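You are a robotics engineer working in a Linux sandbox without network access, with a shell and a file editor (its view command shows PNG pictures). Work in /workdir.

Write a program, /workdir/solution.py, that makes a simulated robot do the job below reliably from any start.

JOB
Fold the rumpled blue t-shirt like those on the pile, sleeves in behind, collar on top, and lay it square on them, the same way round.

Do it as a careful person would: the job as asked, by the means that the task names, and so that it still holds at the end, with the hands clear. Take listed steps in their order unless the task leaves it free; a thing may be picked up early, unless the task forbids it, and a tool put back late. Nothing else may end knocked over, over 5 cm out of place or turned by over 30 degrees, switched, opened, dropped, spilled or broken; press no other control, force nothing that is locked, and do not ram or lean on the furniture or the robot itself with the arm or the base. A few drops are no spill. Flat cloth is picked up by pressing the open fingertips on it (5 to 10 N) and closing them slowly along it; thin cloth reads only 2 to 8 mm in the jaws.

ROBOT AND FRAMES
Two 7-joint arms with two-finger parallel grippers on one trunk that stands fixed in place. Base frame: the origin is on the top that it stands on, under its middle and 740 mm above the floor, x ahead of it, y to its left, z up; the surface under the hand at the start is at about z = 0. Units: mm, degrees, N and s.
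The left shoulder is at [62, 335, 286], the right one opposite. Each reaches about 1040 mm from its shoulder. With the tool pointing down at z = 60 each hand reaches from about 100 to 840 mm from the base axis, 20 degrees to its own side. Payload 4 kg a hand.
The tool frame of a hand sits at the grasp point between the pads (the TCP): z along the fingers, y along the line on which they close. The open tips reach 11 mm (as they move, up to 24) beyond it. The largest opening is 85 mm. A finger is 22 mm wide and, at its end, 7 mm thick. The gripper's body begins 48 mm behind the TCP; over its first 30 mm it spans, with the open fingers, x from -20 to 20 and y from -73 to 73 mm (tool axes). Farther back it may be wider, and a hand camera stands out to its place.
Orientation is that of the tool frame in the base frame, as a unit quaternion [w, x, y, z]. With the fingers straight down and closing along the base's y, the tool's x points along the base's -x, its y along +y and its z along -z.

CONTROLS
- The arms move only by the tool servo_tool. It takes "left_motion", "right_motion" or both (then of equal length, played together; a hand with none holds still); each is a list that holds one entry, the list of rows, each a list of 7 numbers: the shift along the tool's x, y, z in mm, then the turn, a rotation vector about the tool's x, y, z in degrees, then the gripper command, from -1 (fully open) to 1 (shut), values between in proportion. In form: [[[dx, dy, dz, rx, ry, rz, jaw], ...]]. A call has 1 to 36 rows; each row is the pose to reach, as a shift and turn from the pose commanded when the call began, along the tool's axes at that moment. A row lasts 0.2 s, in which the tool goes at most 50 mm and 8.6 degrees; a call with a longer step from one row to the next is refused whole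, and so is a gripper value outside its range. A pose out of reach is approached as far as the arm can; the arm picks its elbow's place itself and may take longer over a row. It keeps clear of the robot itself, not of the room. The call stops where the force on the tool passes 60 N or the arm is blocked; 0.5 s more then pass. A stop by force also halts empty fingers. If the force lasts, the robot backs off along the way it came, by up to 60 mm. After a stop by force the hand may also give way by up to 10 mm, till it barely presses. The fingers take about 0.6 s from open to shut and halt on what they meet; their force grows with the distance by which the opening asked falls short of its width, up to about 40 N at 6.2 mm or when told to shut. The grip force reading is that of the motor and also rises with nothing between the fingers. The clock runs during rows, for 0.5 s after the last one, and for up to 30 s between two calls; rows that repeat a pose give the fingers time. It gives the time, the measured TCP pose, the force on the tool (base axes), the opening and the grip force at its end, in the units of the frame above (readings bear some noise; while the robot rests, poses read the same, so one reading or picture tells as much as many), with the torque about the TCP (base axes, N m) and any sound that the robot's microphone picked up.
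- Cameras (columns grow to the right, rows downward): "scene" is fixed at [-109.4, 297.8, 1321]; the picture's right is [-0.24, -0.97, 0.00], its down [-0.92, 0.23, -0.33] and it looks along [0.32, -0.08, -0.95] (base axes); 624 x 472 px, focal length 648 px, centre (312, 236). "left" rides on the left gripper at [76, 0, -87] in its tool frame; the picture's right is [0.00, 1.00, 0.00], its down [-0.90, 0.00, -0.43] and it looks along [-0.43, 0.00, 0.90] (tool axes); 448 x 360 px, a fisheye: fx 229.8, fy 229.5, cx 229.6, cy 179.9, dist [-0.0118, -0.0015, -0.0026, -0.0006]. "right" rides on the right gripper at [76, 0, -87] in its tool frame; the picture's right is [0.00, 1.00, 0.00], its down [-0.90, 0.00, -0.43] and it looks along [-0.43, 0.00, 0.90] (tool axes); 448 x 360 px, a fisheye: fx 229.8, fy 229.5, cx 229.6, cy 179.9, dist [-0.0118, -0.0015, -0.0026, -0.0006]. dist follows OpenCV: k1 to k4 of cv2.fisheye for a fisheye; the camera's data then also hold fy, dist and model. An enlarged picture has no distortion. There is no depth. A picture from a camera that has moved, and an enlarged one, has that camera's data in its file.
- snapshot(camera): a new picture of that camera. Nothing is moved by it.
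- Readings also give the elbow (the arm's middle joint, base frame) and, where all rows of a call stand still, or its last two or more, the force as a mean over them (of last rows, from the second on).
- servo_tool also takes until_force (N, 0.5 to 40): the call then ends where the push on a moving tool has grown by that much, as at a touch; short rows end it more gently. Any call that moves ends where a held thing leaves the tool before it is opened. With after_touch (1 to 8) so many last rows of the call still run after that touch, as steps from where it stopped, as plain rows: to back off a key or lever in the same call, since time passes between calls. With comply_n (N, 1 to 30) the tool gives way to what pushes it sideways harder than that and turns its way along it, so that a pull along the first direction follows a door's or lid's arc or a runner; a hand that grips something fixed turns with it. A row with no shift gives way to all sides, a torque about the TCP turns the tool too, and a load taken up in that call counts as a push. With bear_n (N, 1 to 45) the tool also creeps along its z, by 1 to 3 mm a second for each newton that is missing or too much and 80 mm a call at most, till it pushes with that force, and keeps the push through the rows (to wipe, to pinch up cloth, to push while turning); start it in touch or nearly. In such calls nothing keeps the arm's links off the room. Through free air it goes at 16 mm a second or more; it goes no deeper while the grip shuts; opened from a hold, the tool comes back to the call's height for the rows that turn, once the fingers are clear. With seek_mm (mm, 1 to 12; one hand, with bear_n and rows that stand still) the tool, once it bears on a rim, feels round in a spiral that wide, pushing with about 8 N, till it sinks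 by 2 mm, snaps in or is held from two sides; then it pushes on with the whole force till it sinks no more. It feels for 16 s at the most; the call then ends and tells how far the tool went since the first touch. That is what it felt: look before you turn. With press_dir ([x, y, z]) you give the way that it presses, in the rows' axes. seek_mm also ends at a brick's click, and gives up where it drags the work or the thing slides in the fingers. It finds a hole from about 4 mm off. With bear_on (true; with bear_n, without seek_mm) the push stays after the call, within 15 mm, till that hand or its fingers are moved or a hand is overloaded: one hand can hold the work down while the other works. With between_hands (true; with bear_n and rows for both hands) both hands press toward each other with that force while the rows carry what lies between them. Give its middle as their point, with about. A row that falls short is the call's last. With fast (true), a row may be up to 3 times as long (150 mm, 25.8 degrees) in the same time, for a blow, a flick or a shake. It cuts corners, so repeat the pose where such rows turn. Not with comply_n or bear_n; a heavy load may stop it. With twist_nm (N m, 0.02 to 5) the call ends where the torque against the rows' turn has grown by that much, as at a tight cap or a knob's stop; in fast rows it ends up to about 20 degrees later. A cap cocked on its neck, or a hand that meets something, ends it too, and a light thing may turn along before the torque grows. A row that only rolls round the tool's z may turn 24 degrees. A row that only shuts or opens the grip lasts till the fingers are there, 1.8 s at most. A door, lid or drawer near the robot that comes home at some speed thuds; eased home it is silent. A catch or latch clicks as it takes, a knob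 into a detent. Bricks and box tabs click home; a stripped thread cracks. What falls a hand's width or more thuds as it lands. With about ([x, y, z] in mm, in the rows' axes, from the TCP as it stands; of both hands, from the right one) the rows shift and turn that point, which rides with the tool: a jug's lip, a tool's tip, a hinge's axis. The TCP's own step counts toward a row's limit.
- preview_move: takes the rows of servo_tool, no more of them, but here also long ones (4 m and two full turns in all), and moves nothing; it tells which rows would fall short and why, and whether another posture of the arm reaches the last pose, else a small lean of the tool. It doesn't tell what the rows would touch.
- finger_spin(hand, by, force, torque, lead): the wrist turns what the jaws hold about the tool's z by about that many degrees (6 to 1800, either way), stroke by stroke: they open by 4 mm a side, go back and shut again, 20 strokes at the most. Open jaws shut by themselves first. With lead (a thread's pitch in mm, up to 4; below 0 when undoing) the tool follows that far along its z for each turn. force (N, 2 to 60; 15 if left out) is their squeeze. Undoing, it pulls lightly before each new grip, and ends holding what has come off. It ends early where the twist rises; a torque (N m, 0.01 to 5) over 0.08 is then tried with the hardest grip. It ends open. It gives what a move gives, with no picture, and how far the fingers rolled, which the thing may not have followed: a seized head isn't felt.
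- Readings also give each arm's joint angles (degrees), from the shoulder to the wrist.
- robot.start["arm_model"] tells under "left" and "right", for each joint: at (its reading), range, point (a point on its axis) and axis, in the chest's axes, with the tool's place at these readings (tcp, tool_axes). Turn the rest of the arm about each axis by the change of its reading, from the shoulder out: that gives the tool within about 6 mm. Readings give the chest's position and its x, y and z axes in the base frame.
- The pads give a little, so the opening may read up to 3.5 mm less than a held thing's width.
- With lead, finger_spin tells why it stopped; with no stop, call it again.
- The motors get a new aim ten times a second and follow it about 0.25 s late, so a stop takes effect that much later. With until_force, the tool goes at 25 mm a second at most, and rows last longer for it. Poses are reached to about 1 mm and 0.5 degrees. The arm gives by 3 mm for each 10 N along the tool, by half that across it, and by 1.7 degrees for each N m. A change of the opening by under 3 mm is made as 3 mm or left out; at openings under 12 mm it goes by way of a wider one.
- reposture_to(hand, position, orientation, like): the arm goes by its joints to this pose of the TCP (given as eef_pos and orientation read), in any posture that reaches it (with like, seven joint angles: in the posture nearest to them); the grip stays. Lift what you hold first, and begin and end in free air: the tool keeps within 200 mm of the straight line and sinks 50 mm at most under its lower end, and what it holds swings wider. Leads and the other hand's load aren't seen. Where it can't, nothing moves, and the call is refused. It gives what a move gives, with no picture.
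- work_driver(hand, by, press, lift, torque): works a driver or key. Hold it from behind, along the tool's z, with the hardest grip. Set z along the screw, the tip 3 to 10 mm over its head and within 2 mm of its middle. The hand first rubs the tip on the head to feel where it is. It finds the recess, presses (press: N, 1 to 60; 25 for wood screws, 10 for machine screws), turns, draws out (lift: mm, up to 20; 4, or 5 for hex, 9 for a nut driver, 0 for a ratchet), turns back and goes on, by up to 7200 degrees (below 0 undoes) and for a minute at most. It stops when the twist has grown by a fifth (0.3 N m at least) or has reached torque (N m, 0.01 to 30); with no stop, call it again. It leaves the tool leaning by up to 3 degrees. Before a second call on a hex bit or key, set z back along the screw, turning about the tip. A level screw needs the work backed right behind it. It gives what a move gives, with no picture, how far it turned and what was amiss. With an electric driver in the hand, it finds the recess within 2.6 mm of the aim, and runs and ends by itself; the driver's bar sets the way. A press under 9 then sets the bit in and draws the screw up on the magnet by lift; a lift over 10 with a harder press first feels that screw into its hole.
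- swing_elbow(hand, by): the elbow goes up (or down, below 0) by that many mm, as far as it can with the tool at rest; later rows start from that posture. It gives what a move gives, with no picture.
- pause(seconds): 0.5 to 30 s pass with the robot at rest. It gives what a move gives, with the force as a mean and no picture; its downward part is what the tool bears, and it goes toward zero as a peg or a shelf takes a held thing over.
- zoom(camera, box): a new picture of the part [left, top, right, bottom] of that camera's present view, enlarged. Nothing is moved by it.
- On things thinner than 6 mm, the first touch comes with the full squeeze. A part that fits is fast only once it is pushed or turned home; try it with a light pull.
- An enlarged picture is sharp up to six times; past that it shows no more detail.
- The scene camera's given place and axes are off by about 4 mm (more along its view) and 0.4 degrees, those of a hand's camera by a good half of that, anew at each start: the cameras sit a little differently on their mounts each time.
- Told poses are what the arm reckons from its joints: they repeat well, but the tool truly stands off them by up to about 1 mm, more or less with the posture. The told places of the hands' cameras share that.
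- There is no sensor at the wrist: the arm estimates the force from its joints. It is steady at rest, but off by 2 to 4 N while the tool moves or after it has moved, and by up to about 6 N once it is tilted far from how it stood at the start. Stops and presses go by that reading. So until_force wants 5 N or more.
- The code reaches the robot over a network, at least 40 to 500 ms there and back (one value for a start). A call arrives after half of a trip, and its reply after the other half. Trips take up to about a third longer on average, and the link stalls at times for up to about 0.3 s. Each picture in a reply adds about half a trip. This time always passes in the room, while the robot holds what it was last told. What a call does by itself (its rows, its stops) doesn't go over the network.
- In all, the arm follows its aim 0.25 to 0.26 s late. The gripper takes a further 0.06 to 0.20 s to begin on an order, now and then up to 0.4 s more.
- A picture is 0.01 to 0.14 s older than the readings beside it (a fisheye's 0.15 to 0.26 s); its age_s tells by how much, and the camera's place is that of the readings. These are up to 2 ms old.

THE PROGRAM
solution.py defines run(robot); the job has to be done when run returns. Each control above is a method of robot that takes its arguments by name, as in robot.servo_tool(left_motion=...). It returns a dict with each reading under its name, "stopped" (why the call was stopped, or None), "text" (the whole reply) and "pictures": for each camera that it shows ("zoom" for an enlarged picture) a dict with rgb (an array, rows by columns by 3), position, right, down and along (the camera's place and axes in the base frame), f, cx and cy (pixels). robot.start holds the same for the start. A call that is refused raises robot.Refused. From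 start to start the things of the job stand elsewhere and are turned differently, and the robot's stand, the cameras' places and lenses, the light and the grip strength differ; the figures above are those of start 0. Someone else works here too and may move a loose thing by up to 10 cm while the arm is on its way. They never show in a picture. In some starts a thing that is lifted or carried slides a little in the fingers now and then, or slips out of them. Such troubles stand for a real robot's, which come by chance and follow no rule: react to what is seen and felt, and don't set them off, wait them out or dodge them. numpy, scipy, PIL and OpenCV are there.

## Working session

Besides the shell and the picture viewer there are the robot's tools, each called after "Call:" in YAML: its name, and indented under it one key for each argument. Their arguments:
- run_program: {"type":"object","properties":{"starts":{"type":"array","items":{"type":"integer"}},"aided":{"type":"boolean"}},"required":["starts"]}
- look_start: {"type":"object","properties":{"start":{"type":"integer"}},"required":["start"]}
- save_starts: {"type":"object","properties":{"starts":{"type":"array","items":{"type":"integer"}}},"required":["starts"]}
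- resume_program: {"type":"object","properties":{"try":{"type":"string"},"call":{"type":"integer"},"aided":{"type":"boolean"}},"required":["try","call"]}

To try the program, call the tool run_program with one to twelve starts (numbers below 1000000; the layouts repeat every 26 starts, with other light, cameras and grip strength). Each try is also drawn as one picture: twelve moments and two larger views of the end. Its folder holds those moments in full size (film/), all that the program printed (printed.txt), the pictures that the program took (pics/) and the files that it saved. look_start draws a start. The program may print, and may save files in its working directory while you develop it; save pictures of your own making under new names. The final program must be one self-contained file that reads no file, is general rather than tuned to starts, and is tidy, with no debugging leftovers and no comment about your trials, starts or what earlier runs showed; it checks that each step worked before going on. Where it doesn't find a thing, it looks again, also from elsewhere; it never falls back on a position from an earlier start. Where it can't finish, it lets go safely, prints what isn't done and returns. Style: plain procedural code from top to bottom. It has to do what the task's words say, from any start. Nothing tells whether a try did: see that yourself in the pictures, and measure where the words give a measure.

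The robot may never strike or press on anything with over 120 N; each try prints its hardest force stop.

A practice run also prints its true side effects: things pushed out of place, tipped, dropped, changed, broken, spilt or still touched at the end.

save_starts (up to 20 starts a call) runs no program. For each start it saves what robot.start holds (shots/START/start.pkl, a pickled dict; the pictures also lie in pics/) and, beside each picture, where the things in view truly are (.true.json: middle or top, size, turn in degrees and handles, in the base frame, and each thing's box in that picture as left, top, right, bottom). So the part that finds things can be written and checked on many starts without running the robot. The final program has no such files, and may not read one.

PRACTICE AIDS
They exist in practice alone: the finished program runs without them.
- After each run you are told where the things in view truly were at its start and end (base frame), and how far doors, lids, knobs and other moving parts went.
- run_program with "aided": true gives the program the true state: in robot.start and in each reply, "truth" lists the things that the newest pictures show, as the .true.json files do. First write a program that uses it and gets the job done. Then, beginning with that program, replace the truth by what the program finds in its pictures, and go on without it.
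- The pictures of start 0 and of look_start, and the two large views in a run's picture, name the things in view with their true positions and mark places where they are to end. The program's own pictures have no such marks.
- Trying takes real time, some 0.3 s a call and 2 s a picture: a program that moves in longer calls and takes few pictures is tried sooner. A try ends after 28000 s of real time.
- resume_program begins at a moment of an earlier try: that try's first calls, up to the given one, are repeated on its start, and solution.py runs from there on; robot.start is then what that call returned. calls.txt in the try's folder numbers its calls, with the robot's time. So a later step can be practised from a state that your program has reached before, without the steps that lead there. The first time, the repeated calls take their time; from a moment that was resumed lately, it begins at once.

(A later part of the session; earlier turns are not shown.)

```bash
cd /workdir; cat tools/mock.py; cat tools/real.py; cat tools/seq.py; cat tools/kin.py
```

```text
# rough stand-in for the robot: single-layer cloth without self contact, kinematic arms, flat rendering
import sys,os,pickle,json,time,numpy as np,cv2,mujoco
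sys.path[:0]=['/workdir/tools','/workdir']
from scipy.spatial.transform import Rotation as Rot
from cloth import pattern
from kin import Arm
from geo import project
H=('left','right'); LAY=json.load(open('/workdir/tools/layouts.json')); LAY['10']['c']=[290,-180]
for i,p in {0:[[-200,-200],-135],3:[[-195,-205],-140],9:[[-260,-215],-135],14:[[-220,-200],-130],21:[[-200,200],-45],24:[[-200,190],-50],5:[[145,-620],-90],23:[[90,-600],-92]}.items():
    if not LAY[str(i)]['pile']: LAY[str(i)]['pile']=p
if os.path.exists('/workdir/tools/piles.json'):
    for i,p in json.load(open('/workdir/tools/piles.json')).items(): LAY[i]['pile']=p
def seg(a,b,c,d):
    t=np.linspace(0,1,9)[:,None]; return np.linalg.norm((a+t*(b-a))[:,None]-(c+t*(d-c))[None],axis=-1).min()
class Refused(Exception): pass
class Robot:
    Refused=Refused
    def __init__(s,i,young=1.2e4):
        s.start=pickle.load(open(f'/workdir/shots/{i%26}/start.pkl','rb')); s.r=dict(s.start); s.L=L=LAY[str(i%26)]; s.rng=np.random.default_rng(i); s.film=[]; s.warn=[]
        s.P,s.T=pattern(33); n=s.n=len(s.P); pc,py=L['pile']; s.pc=complex(*pc); s.pd=np.exp(1j*np.radians(py+90)); s.tc=complex(*L['c']); s.td=np.exp(1j*np.radians(L['a']))
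        q=(s.P[:,0]+1j*(s.P[:,1]-330))*np.exp(2j*np.pi*s.rng.random())+complex(*L['heap'])
        bodies=''.join(f'<body name="b{k}" pos="{q[k].real/1e3} {q[k].imag/1e3} 0.05"><joint type="slide" axis="1 0 0"/><joint type="slide" axis="0 1 0"/><joint type="slide" axis="0 0 1"/><geom size="0.004" mass="{0.16/n}" contype="0" conaffinity="1" friction="0.6" solref="0.01 1"/></body>' for k in range(n))
        s.m=m=mujoco.MjModel.from_xml_string(f'''<mujoco><size memory="60M"/><option timestep="0.005" solver="CG" iterations="30" tolerance="1e-5" jacobian="sparse"/>
<worldbody><geom type="plane" size="3 3 .1" friction="0.6" conaffinity="0"/><geom type="box" size=".186 .143 .039" pos="{pc[0]/1e3} {pc[1]/1e3} 0" euler="0 0 {py+90}" friction="0.6" conaffinity="0"/>{bodies}</worldbody>
<deformable><flex name="c" dim="2" radius="0.002" body="{' '.join(f'b{k}' for k in range(n))}" vertex="{' '.join(['0']*3*n)}" element="{' '.join(map(str,s.T.ravel()))}"><contact contype="0" conaffinity="0" selfcollide="none" internal="false"/>
<elasticity young="{young}" poisson="0" thickness="0.006" elastic2d="bend"/></flex></deformable><equality><flex flex="c" solref="0.01 1" solimp="0.97 0.99 0.001"/></equality></mujoco>''')
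        s.d=mujoco.MjData(m); m.dof_damping[:]=0.16/n*4; s.x0=np.c_[q.real,q.imag,q.real*0+50]; s.pins={h:{} for h in H}; s.layer=np.zeros(n); s.clock=0; s.M0=m.dof_M0.copy()
        s.arm={h:Arm(s.start,h) for h in H}; s.q={h:np.array(s.start[h+'_joint angles'],float) for h in H}; s.gap={h:85 for h in H}
        s.pose={h:(np.array(s.r[h+'_eef_pos'],float),Rot.from_quat(np.roll(s.r[h+'_orientation'],-1))) for h in H}
        k=int(np.argmin(np.linalg.norm(s.P-[s.rng.normal()*50,330+s.rng.normal()*50],axis=1))); s.pins['left']={k:np.zeros(3)}; s.mass(); hp=np.array(L['heap'],float)
        for z,tt,j in((550,2,0),(550,1,0),(250,1.2,25),(130,.6,25),(20,.6,0)): s.step({'left':np.r_[hp+s.rng.normal(size=2)*j,z]},tt)
        s.pins['left']={}; s.mass(); s.step({},0.6); x=s.X(); s.d.qpos[:]+=np.tile(np.r_[hp-(x[:,:2].max(0)+x[:,:2].min(0))/2,0],n)/1e3; s.heap=True
    def X(s): return s.x0+s.d.qpos.reshape(-1,3)*1e3
    def mass(s):
        s.m.dof_M0[:]=s.M0; s.m.dof_armature[:]=0
        for h in H:
            for k in s.pins[h]: s.m.dof_M0[3*k:3*k+3]=100; s.m.dof_armature[3*k:3*k+3]=100
    def floor(s,p):
        q=(p[...,0]+1j*p[...,1]-s.pc)/s.pd; return 39.*((abs(q.real)<186)&(abs(q.imag)<143))
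    def step(s,tips,T):
        N=int(round(T/0.005)); x=s.X(); idx=[];v=[]
        for h,p in tips.items():
            for k,o in s.pins[h].items(): idx.append(k); v.append((p+o-x[k])/1e3/T)
        if idx: s.frozen=False
        if getattr(s,'frozen',0): return
        if not idx and abs(s.d.qvel).max()<0.01 and s.clock: return
        for j in range(N):
            if idx: s.d.qvel.reshape(-1,3)[idx]=v
            mujoco.mj_step(s.m,s.d)
        s.clock+=1; x=s.X(); h=x[:,2]-s.floor(x); s.layer=np.where(h>14,s.clock+h/50,s.layer)
    def tip(s,h): return s.pose[h][0]+s.pose[h][1].apply([0,0,24])
    def grip(s,h,g):
        if g>1 and s.pins[h]:
            s.pins[h]={}; s.mass()
            if getattr(s,'taut',None) is not None and not any(s.pins.values()) and os.environ.get('IDEAL'):
                a,b=[complex(*s.tip(k)[:2]) for k in H]; mid=(a+b)/2; u=(a-b)/abs(a-b); n=1j*u*np.sign(((s.taut-mid)/(1j*u)).real)
                sg=1 if s.rng.random()<.7 else -1; Q=(s.P[:,0]*(1 if s.rng.random()<.5 else -1)+1j*s.P[:,1]-(-349+189j))/(.784+.621j); z=mid+sg*u*(379-Q.real)+n*(abs(Q.imag)-80)
                x=np.c_[z.real,z.imag,z.real*0]; x[:,2]=s.floor(x)+5; s.d.qpos[:]=((x-s.x0)/1e3).ravel(); s.d.qvel[:]=0; s.layer=s.clock+(Q.imag>0)*1.; s.frozen=True
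            if not any(s.pins.values()): s.taut=None
        if g<1<s.gap[h]:
            p=s.tip(h); x=s.X(); e=s.pose[h][1].inv().apply(x-p); dist=np.hypot(e[:,0],e[:,1]*0.7); ok=np.where((dist<27)&(abs(x[:,2]-p[2])<(90 if s.heap else 30)))[0]
            if len(ok):
                if s.heap: ok=[ok[np.argmax(s.layer[ok])]]; s.heap=False
                pick=[]
                for k in sorted(ok,key=lambda k:dist[k]):
                    if all(np.linalg.norm(s.P[k]-s.P[j])>70 for j in pick): pick.append(k)
                s.pins[h]={k:np.r_[(x[k]-p)[:2],0] for k in pick}; s.mass(); s.say('grip',h,[s.P[k].round().tolist() for k in pick])
        s.gap[h]=g
    def say(s,*a): print('   MOCK',*a,file=open('log.txt','a'))
    def check(s,hs):
        W={}; pts={}
        for h in H:
            if h in hs:
                s.q[h],e=s.arm[h].ik(s.pose[h][0],s.pose[h][1].as_matrix(),s.q[h],it=12,margin=1); W['ik '+h]=(-e*300,-8)
            p,R,P,A=s.arm[h].fk(s.q[h]); pts[h]=[P[1],P[3],P[5],s.tip(h)]
            W['mast '+h]=(min(seg(a,b,np.array([-25,0,0.]),np.array([-25,0,900.])) for a,b in zip(pts[h],pts[h][1:])),85)
        W['arms']=(min(seg(a,b,c,d) for a,b in zip(pts['left'],pts['left'][1:]) for c,d in zip(pts['right'],pts['right'][1:])),130)
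        x=s.X(); q=(x[:,0]+1j*x[:,1]-s.tc)/s.td; W['off table']=(-((abs(q.real)>600)|(abs(q.imag)>350)).mean()*100,-25)
        for k,(v,lim) in W.items():
            if v<lim: s.w[k]=min(s.w.get(k,1e9),round(v))
    def reply(s,dt,stopped=None):
        s.r['t']=round(s.r['t']+dt,1); s.r['stopped']=stopped; s.r['text']=''
        for h in H:
            s.r[h+'_eef_pos']=s.pose[h][0].tolist(); s.r[h+'_orientation']=np.roll(s.pose[h][1].as_quat(),1).tolist(); s.r[h+'_joint angles']=s.q[h].tolist()
            s.r[h+'_opening']=5.0 if s.pins[h] else round(s.gap[h],1)
        return dict(s.r)
    def servo_tool(s,fast=False,bear_n=None,until_force=None,**kw):
        rows={h:np.array(kw[h+'_motion'][0]) for h in H if h+'_motion' in kw}; k=3 if fast else 1; s.w={}; stopped=None
        assert not(fast and bear_n) and len({len(r) for r in rows.values()})==1
        for h,r in rows.items():
            assert 0<len(r)<=36 and np.isfinite(r).all(); a=np.vstack([np.zeros(7),r]); R=Rot.from_rotvec(a[:,3:6],degrees=True)
            if np.linalg.norm(np.diff(a[:,:3],axis=0),axis=1).max()>50*k or np.degrees((R[:-1].inv()*R[1:]).magnitude()).max()>8.6*k: s.say('STEP TOO LONG'); raise Refused('step')
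        if bear_n:
            for h in rows: p=s.tip(h); s.pose[h][0][2]+=s.floor(p)+3-p[2]
        p0=dict(s.pose)
        for i in range(len(r)):
            for h in rows: s.pose[h]=(p0[h][0]+p0[h][1].apply(rows[h][i,:3]),p0[h][1]*Rot.from_rotvec(rows[h][i,3:6],degrees=True))
            s.step({h:s.tip(h) for h in H},0.2)
            for h in rows: s.grip(h,(1-rows[h][i,6])*42.5)
            s.check(rows)
            if all(s.pins.values()):
                x=s.X(); e=max(np.linalg.norm(x[a]-x[b])-np.linalg.norm(s.P[a]-s.P[b]) for a in s.pins['left'] for b in s.pins['right'])
                if e>0 and until_force: stopped='touch'; break
                if e>25: s.w['overstretch']=round(e)
        s.step({h:s.tip(h) for h in H},0.6)
        if until_force: s.taut=complex(*(s.tip('left')+s.tip('right'))[:2])/2
        if s.w: s.say('WARN',s.w); s.warn.append(s.w)
        return s.reply(0.2*(i+1)+0.8+(1.8 if bear_n else 0),stopped)
    def pause(s,seconds): s.step({h:s.tip(h) for h in H},seconds); return s.reply(seconds)
    def reposture_to(s,hand,position,orientation,like=None):
        s.pose[hand]=(np.array(position),Rot.from_quat(np.roll(orientation,-1))); s.q[hand]=s.arm[hand].ik(position,s.pose[hand][1].as_matrix(),like)[0]; return s.reply(8)
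    def render(s,p,shape):
        c,r=np.meshgrid(np.arange(shape[1])-p['cx'],np.arange(shape[0])-p['cy']); rr=np.hypot(c,r)/p['f']+1e-9
        th=rr*(1+0.0135*rr*rr) if 'model' in p else np.arctan(rr); k=np.sin(th)/rr/p['f']
        D=(c*k)[...,None]*p['right']+(r*k)[...,None]*p['down']+np.cos(th)[...,None]*p['along']
        def hit(z): t=(z-p['position'][2])/np.minimum(D[...,2],-1e-3); return complex(*p['position'][:2])+t*(D[...,0]+1j*D[...,1])
        im=np.full((*shape,3),(110,105,100),np.uint8); g=hit(0); q=(g-s.tc)/s.td; im[(abs(q.real)<600)&(abs(q.imag)<350)]=(200,195,170)
        for b in(0,-70,60+330j,60-330j): im[abs(g-b)<46]=(60,62,70) if abs(b)<100 else (225,225,225)
        for z in(5,20,35):
            q=(hit(z)-s.pc)/s.pd-186; a=abs(q.imag); im[(q.real>-372)&(a<143)&(q.real<-np.where(a<73,25*(1-(a/73)**2),.473*(a-73)))]=(75,100,155) if z>30 else (50,65,110)
        im[(abs(q.real+185)<20)&(a<100)]=(225,220,215); im[(abs(q.real+228)<10)&(a<100)]=(150,125,105)
        x=s.X(); uv=project(p,x); L=s.layer[s.T].mean(1)
        for t in s.T[np.argsort(L)]:
            if abs(uv[t]).max()>1500 or np.ptp(uv[t],axis=0).max()>200: continue
            nrm=np.cross(x[t[1]]-x[t[0]],x[t[2]]-x[t[0]]); up=nrm@(p['position']-x[t[0]])>0; m=s.P[t].mean(0); sh=0.7+0.3*abs(nrm[2])/np.linalg.norm(nrm)
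            col=np.array((70,90,140) if up else (60,85,130))*sh
            cv2.fillConvexPoly(im,np.int32(uv[t]*16),col.tolist(),8,4)
            if up and abs(m[0])<130 and 120<m[1]<250:
                A=cv2.getAffineTransform(np.float32(s.P[t]),np.float32(uv[t]))
                for y0,y1,c in((148,188,(225,220,215)),(193,199,(190,150,100)),(208,222,(150,125,105))):
                    ar,pl=cv2.intersectConvexConvex(np.float32(s.P[t]),np.float32([[-99,y0],[99,y0],[99,y1],[-99,y1]]))
                    if ar>0: cv2.fillConvexPoly(im,np.int32((pl[:,0]@A[:,:2].T+A[:,2])*16),c,8,4)
        return im
    def snapshot(s,camera):
        if camera=='scene':
            p=dict(position=np.array([200,-100,3000.]),right=np.array([0,-1.,0]),down=np.array([-1.,0,0]),along=np.array([0,0,-1.]),f=600,cx=150,cy=140); im=p['rgb']=s.render(p,(280,300)); im=im[:,:,::-1].copy()
            for h in H: cv2.polylines(im,[np.int32(project(p,np.array([[60,330 if h=='left' else -330,0],s.tip(h)])))],False,(0,0,255) if s.pins[h] else (0,200,0))
            s.film.append(im)
        else:
            x,R=s.pose[camera]; p=dict(s.start['pictures'][camera],position=x+R.apply([76,0,-87]),right=R.apply([0,1,0]),down=R.apply([-.9027,0,-.4302]),along=R.apply([-.4302,0,.9027])); p['rgb']=s.render(p,(360,448))
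        s.reply(0.3); return {'pictures':{camera:p}}
def one(i):
    import importlib,solution; importlib.reload(solution); d=f'/tmp/mock/{i}'; os.makedirs(d,exist_ok=True); os.chdir(d); open('log.txt','w'); t=time.time()
    r=Robot(i); solution.run(r); r.snapshot('scene')
    from mont import mont
    mont(r.film,8,'film.png'); x=r.X(); q=(x[:,0]+1j*x[:,1]-r.pc)/r.pd; W={}
    for w in r.warn:
        for k,v in w.items(): W[k]=min(W.get(k,1e9),v)
    L=open('log.txt').read()
    return f"{i} t={r.r['t']} real={time.time()-t:.0f} along {q.real.min()+186:.0f} {q.real.max()-186:.0f} across {q.imag.min()+143:.0f} {q.imag.max()-143:.0f} spread {L.count('spread')} flat {L.count('lay flat')} L1 {L.count('length fold')} L2 {L.count('side fold')} trouble {L.count('TROUBLE')} {W}"
if __name__=='__main__':
    from multiprocessing import Pool
    with Pool(2) as p:
        for r in p.imap(one,[int(a) for a in sys.argv[1:]]): print(r,flush=True)
# run the program's perception on saved pictures
import sys,json,glob,os,numpy as np,cv2
sys.path[:0]=['/workdir/tools','/workdir']
import solution as S
from mont import mont
LAY=json.load(open('/workdir/tools/layouts.json')); LAY['10']['c']=[290,-180]
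OUT=[]
S.log=lambda *a: OUT.append(' '.join(map(str,a)))
def load(f):
    p=json.load(open(f[:-4]+'.json')); p={k:(np.array(v) if isinstance(v,list) else v) for k,v in p.items()}
    p['rgb']=cv2.imread(f)[:,:,::-1].copy(); return p
def setup(i):
    L=LAY[str(i%26)]; S.world.clear(); S.rig['base']={'left':60+330j,'right':60-330j}
    S.world['table']=((complex(*L['c']),S.turn(L['a'])),600,350); S.world['on_table']=S.inside(S.world['table'],S.PLAN)>0
    if L['pile']:
        d=S.turn(L['pile'][1]+90); S.world['pile']=(complex(*L['pile'][0])+186*d,d)
def planrgb(p,z=5):
    c,r,seen=S.pixels(p,S.PLAN,z); im=cv2.remap(p['rgb'],c,r,cv2.INTER_LINEAR)[:,:,::-1].copy(); im[~seen]//=3; return im
def px(pts):
    q=(np.asarray(pts)-S.CORNER)/S.CELL; return np.int32(np.stack([q.imag,q.real],-1)*16)
def line(im,pts,col,closed=False): cv2.polylines(im,[px(pts)],closed,col,1,cv2.LINE_AA,4)
def crop(im,c,h=170):
    q=(c-S.CORNER)/S.CELL; return cv2.getRectSubPix(im,(2*h,2*h),(q.imag,q.real))[::-1,::-1].copy()
def outline(im,m,col):
    cs,_=cv2.findContours(m.astype(np.uint8),cv2.RETR_LIST,cv2.CHAIN_APPROX_NONE); cv2.drawContours(im,cs,-1,col,1)
if __name__=='__main__':
    ims=[];lab=[]
    for f in sys.argv[1:]:
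        i=int(f.split('start')[1].split('/')[0]); setup(i); p=load(f); v=S.find_shirt(S.plan_view(p)); im=planrgb(p); OUT.clear()
        outline(im,v['shirt'],(0,255,0)); outline(im,v['print'],(0,0,255))
        ok=S.find_yoke(v)[0]; fr,ed=S.V['last']
        for e in ed: line(im,e,(0,255,255))
        print(i,OUT,ok is not None,fr and S.face_up(v,fr),fr and S.lengths(v,fr))
        ims.append(crop(im,S.PLAN[v['shirt']].mean())); lab.append(i)
    mont([cv2.resize(i,None,fx=1,fy=1,interpolation=cv2.INTER_CUBIC) for i in ims],4,'/workdir/view/a.png',1.0,lab)
# seq.py RUN starts... : plan views of every look at the shirt, one row a start
import sys; sys.path[:0]=['/workdir/tools']
from looks import *
def looks(d):
    L=open(d+'/log.txt').read().split('\n'); fs={c:sorted(glob.glob(d+f'/pics/*_{c}.png'))[1:] for c in('left','right','scene')}; k={c:0 for c in fs}; out=[]; last=None
    for j,l in enumerate(L):
        m=re.match(r'\s+(\d+) snap (\w+)',l)
        if not m: continue
        c=m.group(2); f=fs[c][k[c]] if k[c]<len(fs[c]) else None; k[c]+=1
        if c!='scene': last=(f,int(m.group(1)))
        elif last and last[1]==int(m.group(1))-1:
            what=next((x for x in L[j+1:] if re.match('heap|corner|lay flat|length fold|side fold|final|Trace',x)),'end')
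            out.append((last[0],what.split()[0],last[1]))
    return out
if __name__=='__main__':
    rows=[]
    for i in sys.argv[2:]:
        rows.append([(draw(f,int(i),200,55 if w=='final' else 5,S.pile_box()[0][0] if 0 else (complex(*LAY[str(int(i)%26)]['pile'][0]) if w=='final' else None)),f'{i}.{n} {w}') for f,w,n in looks(f'/workdir/runs/{sys.argv[1]}_start{i}')[1:] if f])
    n=max(map(len,rows)); z=np.zeros((400,400,3),np.uint8)
    flat=[x for r in rows for x in r+[(z,'')]*(n-len(r))]
    mont([x[0] for x in flat],n,'/workdir/view/a.png',min(1,1900/400/n),[x[1] for x in flat])
import numpy as np, pickle
from scipy.spatial.transform import Rotation as Rot
def rod(a,t):
    K=np.array([[0,-a[2],a[1]],[a[2],0,-a[0]],[-a[1],a[0],0]])
    return np.eye(3)+np.sin(t)*K+(1-np.cos(t))*K@K
class Arm:
    def __init__(s,start,h):
        m=start['arm_model'][h]; c=np.array(start['chest position'])
        s.at=np.array(m['at']); s.rng=np.array(m['range']); s.pt=np.array(m['point'])+c
        s.ax=np.array(m['axis']); s.ax/=np.linalg.norm(s.ax,axis=1)[:,None]
        s.tcp=np.array(m['tcp'])+c; s.R=Rot.from_matrix(np.array(m['tool_axes']).T).as_matrix()
    def fk(s,q):
        R=np.eye(3);t=np.zeros(3);P=[];A=[]
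        for i in range(7):
            P.append(R@s.pt[i]+t);A.append(R@s.ax[i])
            r=rod(s.ax[i],np.radians(q[i]-s.at[i])); t=t+R@(s.pt[i]-r@s.pt[i]); R=R@r
        return R@s.tcp+t,R@s.R,np.array(P),np.array(A)
    def ik(s,p,R,q,it=60,margin=3):
        q=np.array(q,float)
        for k in range(it):
            p0,R0,P,A=s.fk(q)
            e=np.r_[(p-p0)/300,Rot.from_matrix(R@R0.T).as_rotvec()]
            if np.linalg.norm(e)<1e-3: break
            J=np.vstack([np.cross(A,p0-P).T/300,A.T])
            w=np.ones(7)
            for _ in range(2):
                Jw=J*w; dq=w*(Jw.T@np.linalg.solve(Jw@Jw.T+1e-3*np.eye(6),e))
                w=np.where(((q<=s.rng[:,0]+margin+.1)&(dq<0))|((q>=s.rng[:,1]-margin-.1)&(dq>0)),0,w)
            dq=np.degrees(dq); dq*=min(1,20/np.abs(dq).max())
            q=np.clip(q+dq,s.rng[:,0]+margin,s.rng[:,1]-margin)
        return q,np.linalg.norm(e)
def Rz(a): return Rot.from_euler('z',a,degrees=True).as_matrix()
def tool(yaw=0,tilt=0,roll=0):
    return Rz(yaw)@Rot.from_euler('y',-tilt,degrees=True).as_matrix()@np.diag([1.,-1,-1])@Rz(roll)
```

```bash
cd /workdir; python3 tools/fin.py 009 1 2 17; cp view/a.png view/b.png; python3 tools/fin.py 009 7 4 12; grep -l "^final" runs/009*/log.txt; grep -h -E "^(final|lengths|side fold|length fold|waist|\{)" runs/009_start{1,2,17,7,4,12,11,13,16,25,8}/log.txt
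```

```text
runs/009_start1/log.txt
runs/009_start16/log.txt
runs/009_start17/log.txt
runs/009_start4/log.txt
runs/009_start7/log.txt
runs/009_start8/log.txt
{'tol': 70, 'reach1': 150, 'reach': 110, 'cap_again': 2000, 'cap_flat': 3100, 'cap_l1': 3700}
waist [206,194] cost 60
length fold [184,-271]@-136.5 [[566,-144],[339,95]] [[0,171],[0,-159]] to [294,26]@121.5 cost 44
waist [205,203] cost 36
length fold [190,-276]@-134.9 [[567,-138],[327,101]] [[0,170],[0,-168]] to [296,24]@121.0 cost 43
lengths [360.  nan 364.]
side fold [306,45]@118.2 1 left cost 7 [[224,-103],[341,-322]] to [589,-284]@61.4 [[420,-297],[302,-515]]
final ('[2,-2]', np.float64(2.1))
{'tol': 70, 'reach1': 150, 'reach': 110, 'cap_again': 2000, 'cap_flat': 3100, 'cap_l1': 3700, 'shake': 1, 'lateral': 190, 'waist': 215, 'lean1': 30, 'lean2': 30}
waist [245,199] cost 0
length fold [80,-342]@176.3 [[428,-595],[455,-182]] [[0,230],[0,-184]] to [304,-36]@117.5 cost 507
lengths [385. 378. 377.]
side fold [280,-9]@116.8 -1 left cost 82 [[465,-60],[569,-265]] to [201,119]@-165.4 [[289,289],[511,347]]
{'tol': 70, 'reach1': 150, 'reach': 110, 'cap_again': 2000, 'cap_flat': 3100, 'cap_l1': 3700, 'lateral': 190, 'waist': 215, 'lean2': 30, 'gap1': 36}
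waist [241,208] cost 0
length fold [111,-342]@176.9 [[463,-588],[485,-169]] [[0,226],[0,-193]] to [306,-30]@117.5 cost 404
lengths [387. 381. 384.]
side fold [272,-8]@117.9 -1 left cost 52 [[461,-62],[567,-262]] to [178,141]@-169.0 [[285,306],[507,349]]
final ('[11,-8]', np.float64(-2.2))
{'tol': 70, 'reach1': 150, 'reach': 110, 'cap_again': 2000, 'cap_flat': 3100, 'cap_l1': 3700, 'shake': 1, 'lean1': 30, 'lean2': 30}
waist [191,162] cost 201
waist [215,201] cost 12
length fold [202,-243]@-130.5 [[576,-84],[313,141]] [[0,180],[0,-166]] to [308,74]@119.0 cost 101
lengths [ nan  nan 374.]
side fold [288,92]@118.7 1 left cost 19 [[219,-78],[333,-285]] to [656,-307]@36.3 [[478,-261],[288,-401]]
final ('[-5,-11]', np.float64(-0.6))
{'tol': 70, 'reach1': 150, 'reach': 110, 'cap_again': 2000, 'cap_flat': 3100, 'cap_l1': 3700, 'gap1': 36, 'gap2': 36}
waist [244,206] cost 0
length fold [121,-340]@176.9 [[473,-569],[494,-189]] [[0,209],[0,-171]] to [300,-40]@115.0 cost 330
lengths [380. 374. 372.]
side fold [282,-20]@113.9 -1 left cost 25 [[460,-71],[555,-286]] to [189,140]@-175.6 [[296,290],[530,308]]
final ('[3,-12]', np.float64(-4.5))
{'tol': 70, 'reach1': 150, 'reach': 110, 'cap_again': 2000, 'cap_flat': 3100, 'cap_l1': 3700, 'waist': 215, 'lean2': 30}
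{'tol': 70, 'reach1': 150, 'reach': 110, 'cap_again': 2000, 'cap_flat': 3100, 'cap_l1': 3700, 'shake': 1, 'lateral': 190, 'lean1': 30, 'gap1': 36, 'gap2': 65, 'lean2': 30}
waist [187,163] cost 210
{'tol': 70, 'reach1': 150, 'reach': 110, 'cap_again': 2000, 'cap_flat': 3100, 'cap_l1': 3700, 'shake': 1, 'lateral': 190, 'waist': 215, 'lean1': 30}
{'tol': 70, 'reach1': 150, 'reach': 110, 'cap_again': 2000, 'cap_flat': 3100, 'cap_l1': 3700, 'lateral': 190, 'gap1': 36, 'lean1': 30, 'gap2': 36, 'lean2': 30}
waist [224,202] cost 0
length fold [199,-229]@-133.3 [[586,-94],[327,151]] [[0,189],[0,-167]] to [312,64]@118.5 cost 74
lengths [ nan  nan 385.]
side fold [292,91]@117.2 1 left cost 23 [[229,-97],[332,-297]] to [646,-273]@44.7 [[448,-269],[288,-428]]
final ('[1,-4]', np.float64(0.9))
{'tol': 70, 'reach1': 150, 'reach': 110, 'cap_again': 2000, 'cap_flat': 3100, 'cap_l1': 3700, 'lateral': 190, 'lean1': 30, 'lean2': 30}
waist [220,212] cost 0
length fold [160,-260]@-143.7 [[563,-194],[348,98]] [[0,185],[0,-177]] to [324,34]@116.5 cost 60
waist [212,203] cost 15
length fold [172,-259]@-140.1 [[564,-162],[343,103]] [[0,177],[0,-168]] to [324,16]@116.5 cost 60
waist [223,206] cost 0
length fold [165,-261]@-140.3 [[565,-173],[336,103]] [[0,188],[0,-171]] to [342,14]@113.5 cost 62
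waist [217,205] cost 0
length fold [164,-259]@-138.7 [[557,-156],[325,109]] [[0,182],[0,-170]] to [342,6]@113.5 cost 60
{'tol': 70, 'reach1': 150, 'reach': 110, 'cap_again': 2000, 'cap_flat': 3100, 'cap_l1': 3700, 'lateral': 190, 'waist': 215, 'gap1': 36, 'gap2': 36}
waist [217,202] cost 3
length fold [167,-256]@-143.8 [[580,-204],[350,110]] [[0,202],[0,-187]] to [338,34]@114.5 cost 100
lengths [379.  nan 393.]
side fold [313,63]@117.5 1 left cost 18 [[252,-127],[355,-325]] to [604,-370]@46.6 [[404,-374],[251,-537]]
final ('[12,3]', np.float64(-0.5))
```

View /workdir/view/b.png

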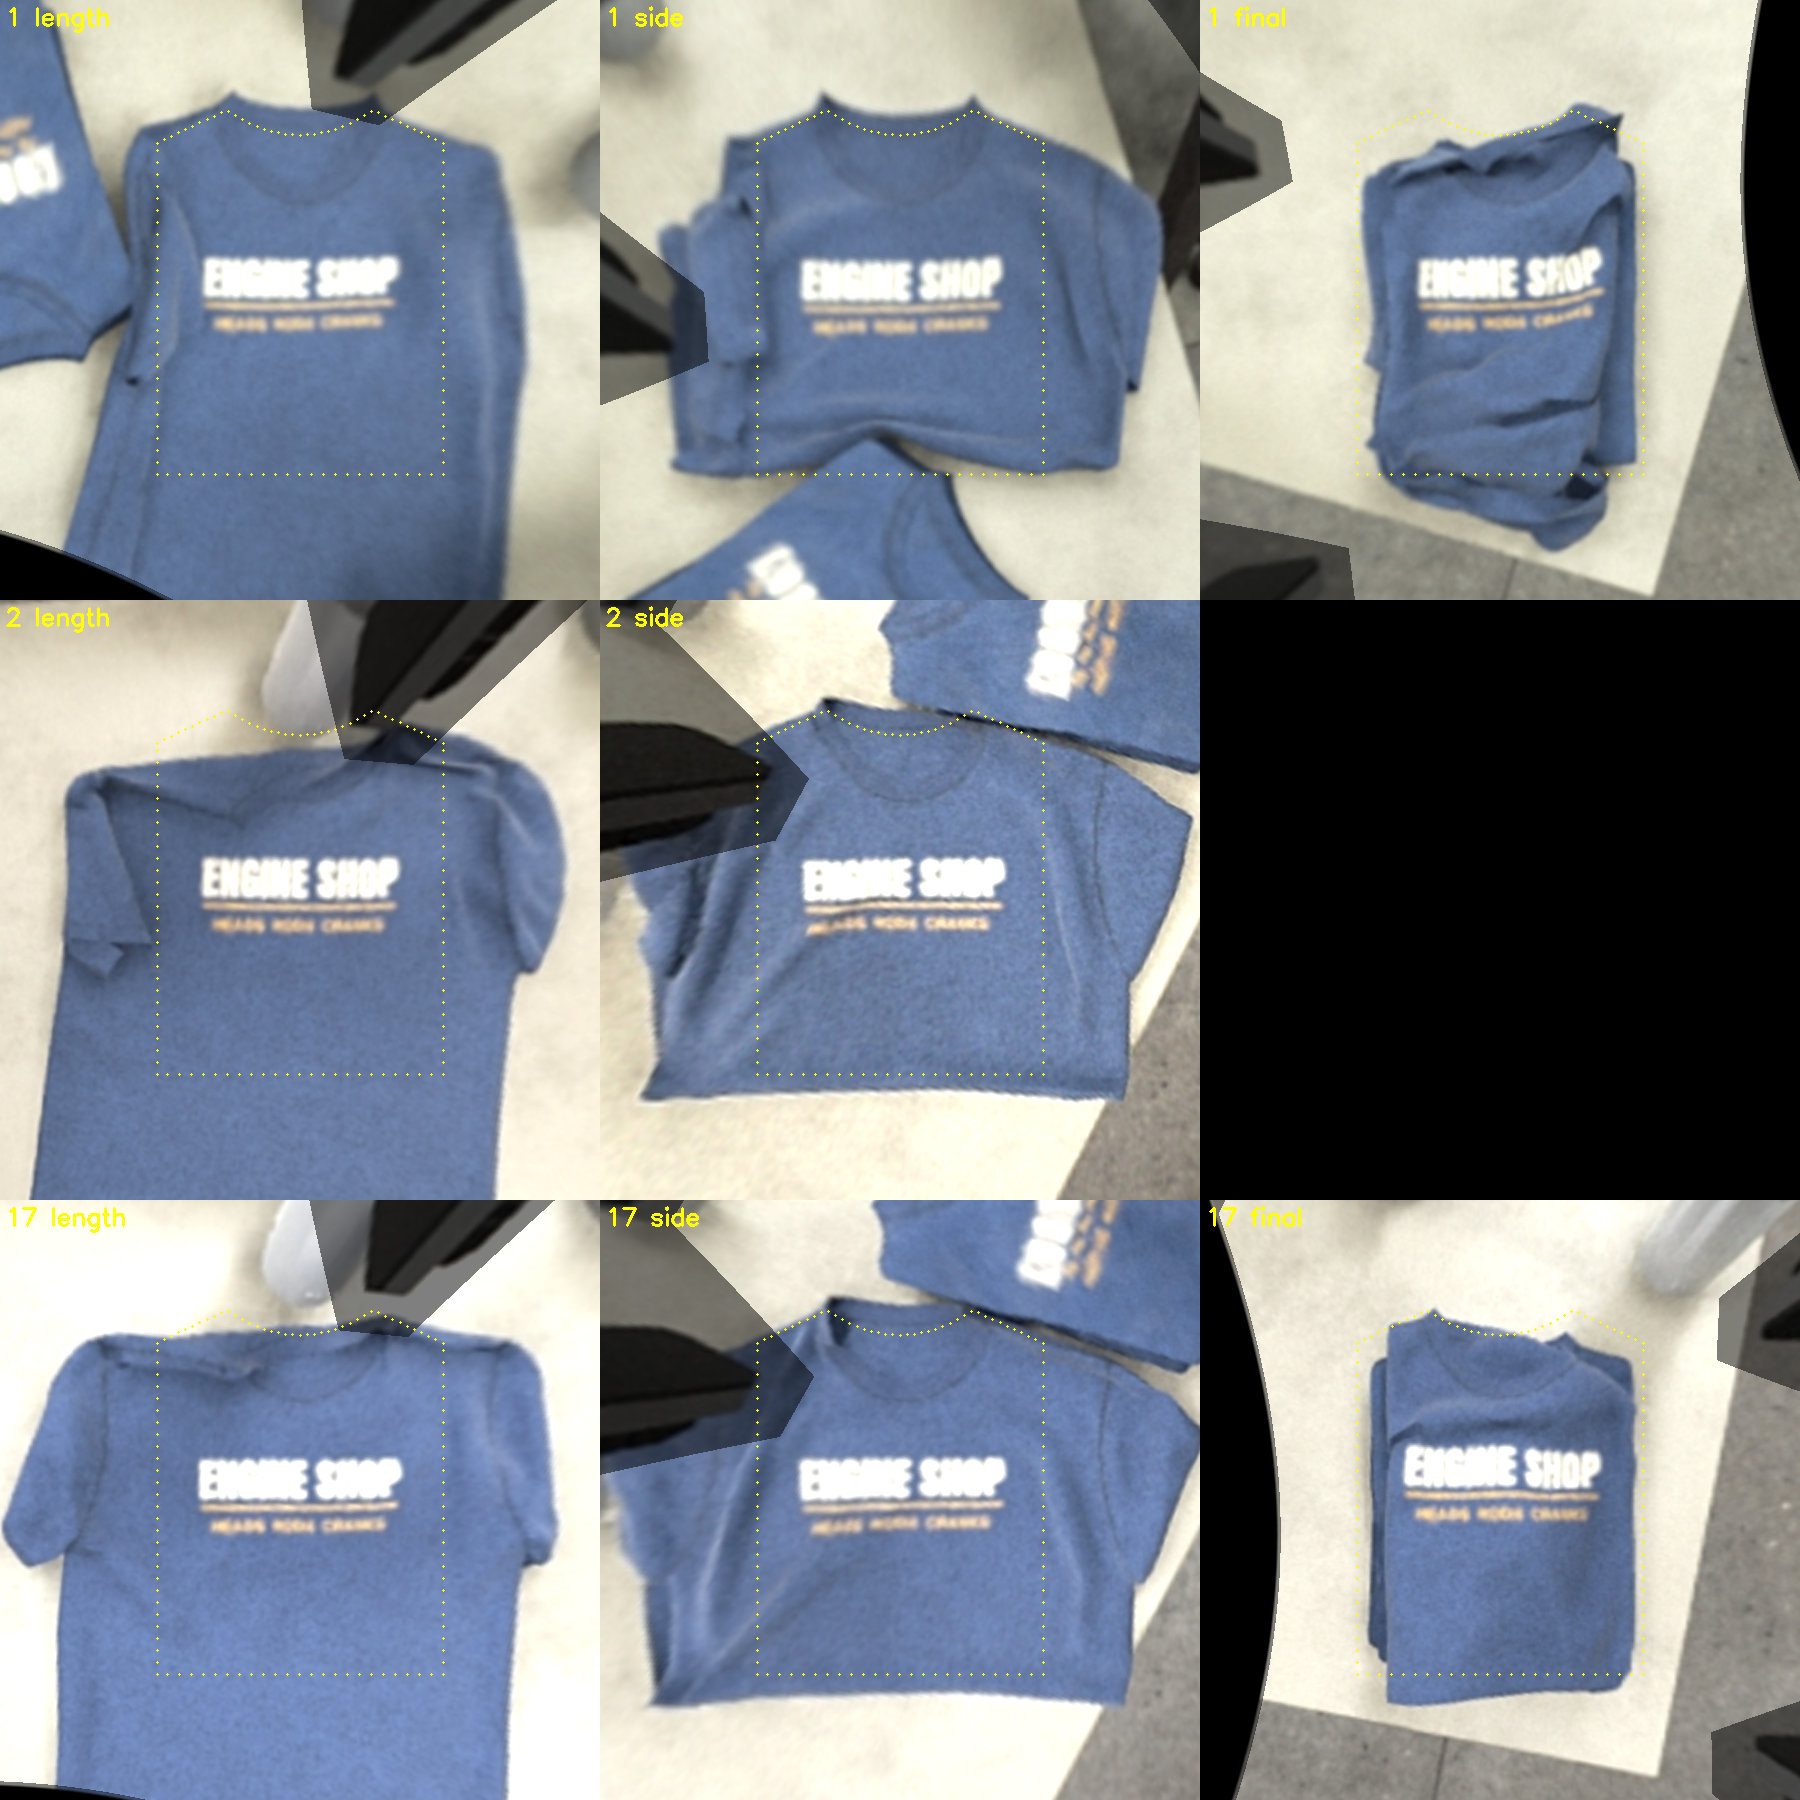

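```bash
cd /workdir; for i in 0 3 9 14 21 24 5 15 23; do echo == $i; grep -v "^  " runs/010_start$i/log.txt | cut -c1-150 | grep -E "^(table|pile|Runtime)"; done; cat tools/layouts.json | tr -d ' \n' | sed 's/},/},\n/g'; ls shots/9 shots/9/pics; cat shots/9/pics/*scene.true.json | head -50
```

```text
== 0
table [117,-32]@45.0 (np.float64(625.0), np.float64(350.0))
table [131,-18]@45.0 (np.float64(605.0), np.float64(350.0))
RuntimeError: I can't find the pile
== 3
table [61,-23]@46.5 (np.float64(600.0), np.float64(345.0))
table [60,-18]@45.0 (np.float64(605.0), np.float64(350.0))
RuntimeError: I can't find the pile
== 9
table [60,-18]@45.0 (np.float64(605.0), np.float64(350.0))
table [64,-14]@45.0 (np.float64(600.0), np.float64(350.0))
pile [-271,-217]@-40.3 miss 4.3 0.23
pile [-273,-217]@-40.0 miss 4.4 0.24
== 14
table [60,-25]@45.0 (np.float64(610.0), np.float64(355.0))
pile [-210,-176]@-36.3 miss 4.7 0.20
pile [-213,-174]@-35.2 miss 4.5 0.24
== 21
table [-64,64]@45.0 (np.float64(345.0), np.float64(775.0))
table [53,-60]@45.0 (np.float64(350.0), np.float64(605.0))
RuntimeError: I can't find the pile
== 24
table [-81,74]@45.0 (np.float64(350.0), np.float64(795.0))
pile [-192,195]@-120.0 miss 5.2 0.19
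pile [-197,190]@-118.7 miss 4.2 0.33
== 5
table [205,-220]@0.0 (np.float64(350.0), np.float64(605.0))
pile [156,-619]@-0.3 miss 4.1 0.28
== 15
table [250,-220]@0.0 (np.float64(355.0), np.float64(605.0))
pile [249,-608]@3.4 miss 4.0 0.30
== 23
table [205,-220]@0.0 (np.float64(350.0), np.float64(605.0))
pile [100,-583]@-7.4 miss 4.1 0.23
{"0":{"c":[130.10764773832474,-22.627416997969533],"a":45,"heap":[232.0,141.0],"pile":null},
"1":{"c":[295.57063453597686,-151.32085117392114],"a":-45,"heap":[164.0,-104.0],"pile":[[498.0,-450.0],-28.0]},
"2":{"c":[292.0,-182.00000000000003],"a":90,"heap":[332.0,-387.0],"pile":[[383.0,169.0],104.0]},
"3":{"c":[65.05382386916237,-28.284271247461902],"a":45,"heap":[169.0,120.0],"pile":null},
"4":{"c":[292.0,-174.00000000000003],"a":90,"heap":[402.0,-306.0],"pile":[[377.0,154.0],95.0]},
"5":{"c":[198.0,-216.0],"a":90,"heap":[205.0,-102.0],"pile":null},
"6":{"c":[227.68838354206832,-154.14927829866733],"a":-45,"heap":[136.0,-112.0],"pile":[[441.0,-369.0],-33.0]},
"7":{"c":[298.3990616607231,-154.14927829866735],"a":-45,"heap":[191.0,-79.0],"pile":[[493.0,-412.0],-56.0]},
"8":{"c":[299.8132752230961,-158.39191898578662],"a":-45,"heap":[213.0,-97.0],"pile":[[462.0,-513.0],-43.0]},
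"9":{"c":[56.568542494923804,-16.97056274847715],"a":45,"heap":[172.0,158.0],"pile":null},
"10":{"c":[289.99999999999994,-560.0],"a":90,"heap":[349.0,-368.0],"pile":[[379.0,175.0],98.0]},
"11":{"c":[265.87214972614186,-107.4802307403552],"a":-45,"heap":[146.0,-102.0],"pile":[[471.0,-412.0],-55.0]},
"12":{"c":[299.8132752230962,-152.73506473629425],"a":-45,"heap":[211.0,-77.0],"pile":[[506.0,-375.0],-50.0]},
"13":{"c":[263.0437226013957,-115.96551211459378],"a":-45,"heap":[140.0,-100.0],"pile":[[506.0,-367.0],-51.0]},
"14":{"c":[56.5685424949238,-22.627416997969522],"a":45,"heap":[203.0,139.0],"pile":null},
"15":{"c":[250.0,-224.00000000000003],"a":90,"heap":[163.0,-62.0],"pile":[[244.0,-606.0],-86.0]},
"16":{"c":[298.3990616607231,-154.14927829866735],"a":-45,"heap":[122.0,-142.0],"pile":[[502.0,-415.0],-45.0]},
"17":{"c":[288.0,-184.00000000000003],"a":90,"heap":[392.0,-363.0],"pile":[[370.0,181.0],101.0]},
"18":{"c":[296.98484809834997,-152.73506473629425],"a":-45,"heap":[192.0,-131.0],"pile":[[467.0,-438.0],-28.0]},
"19":{"c":[295.57063453597686,-151.32085117392114],"a":-45,"heap":[183.0,-101.0],"pile":[[499.0,-373.0],-56.0]},
"20":{"c":[223.445742854949,-164.048773235279],"a":-45,"heap":[132.0,-112.0],"pile":[[467.0,-420.0],-31.0]},
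"21":{"c":[48.083261120685236,-56.5685424949238],"a":-45,"heap":[257.0,-150.0],"pile":null},
"22":{"c":[298.3990616607231,-151.32085117392114],"a":-45,"heap":[157.0,-18.0],"pile":[[467.0,-388.0],-23.0]},
"23":{"c":[200.0,-222.0],"a":90,"heap":[174.0,-49.0],"pile":null},
"24":{"c":[50.91168824543143,-59.39696961966999],"a":-45,"heap":[271.0,-133.0],"pile":null},
"25":{"c":[302.64170234784234,-144.24978336205567],"a":-45,"heap":[170.0,-145.0],"pile":[[476.0,-463.0],-36.0]}}shots/9:
pics
start.pkl

shots/9/pics:
000_left.json
000_left.png
000_left.true.json
000_right.json
000_right.png
000_right.true.json
000_scene.json
000_scene.png
000_scene.true.json
{"time_s": 0.0, "things": [{"name": "blue t-shirt", "centre": [172.0, 158.0, 45.0], "corners": [[70.0, 199.0, 1.0], [75.0, 31.0, 2.0], [290.0, 71.0, 1.0], [235.0, 239.0, 86.0]], "top_z": 133.0, "own_corners": [[167.0, 169.0, 55.0], [108.0, 100.0, 2.0], [145.0, 157.0, 1.0], [245.0, 55.0, 1.0]], "lies_open": 0.13, "neck": [190.0, 124.0, 4.0], "box": [170, 232, 313, 380]}]}
```

```bash
cd /workdir; python3 tools/seq.py 009 1 2 17 4 7 8 16 12
```

```text
(no output)
```

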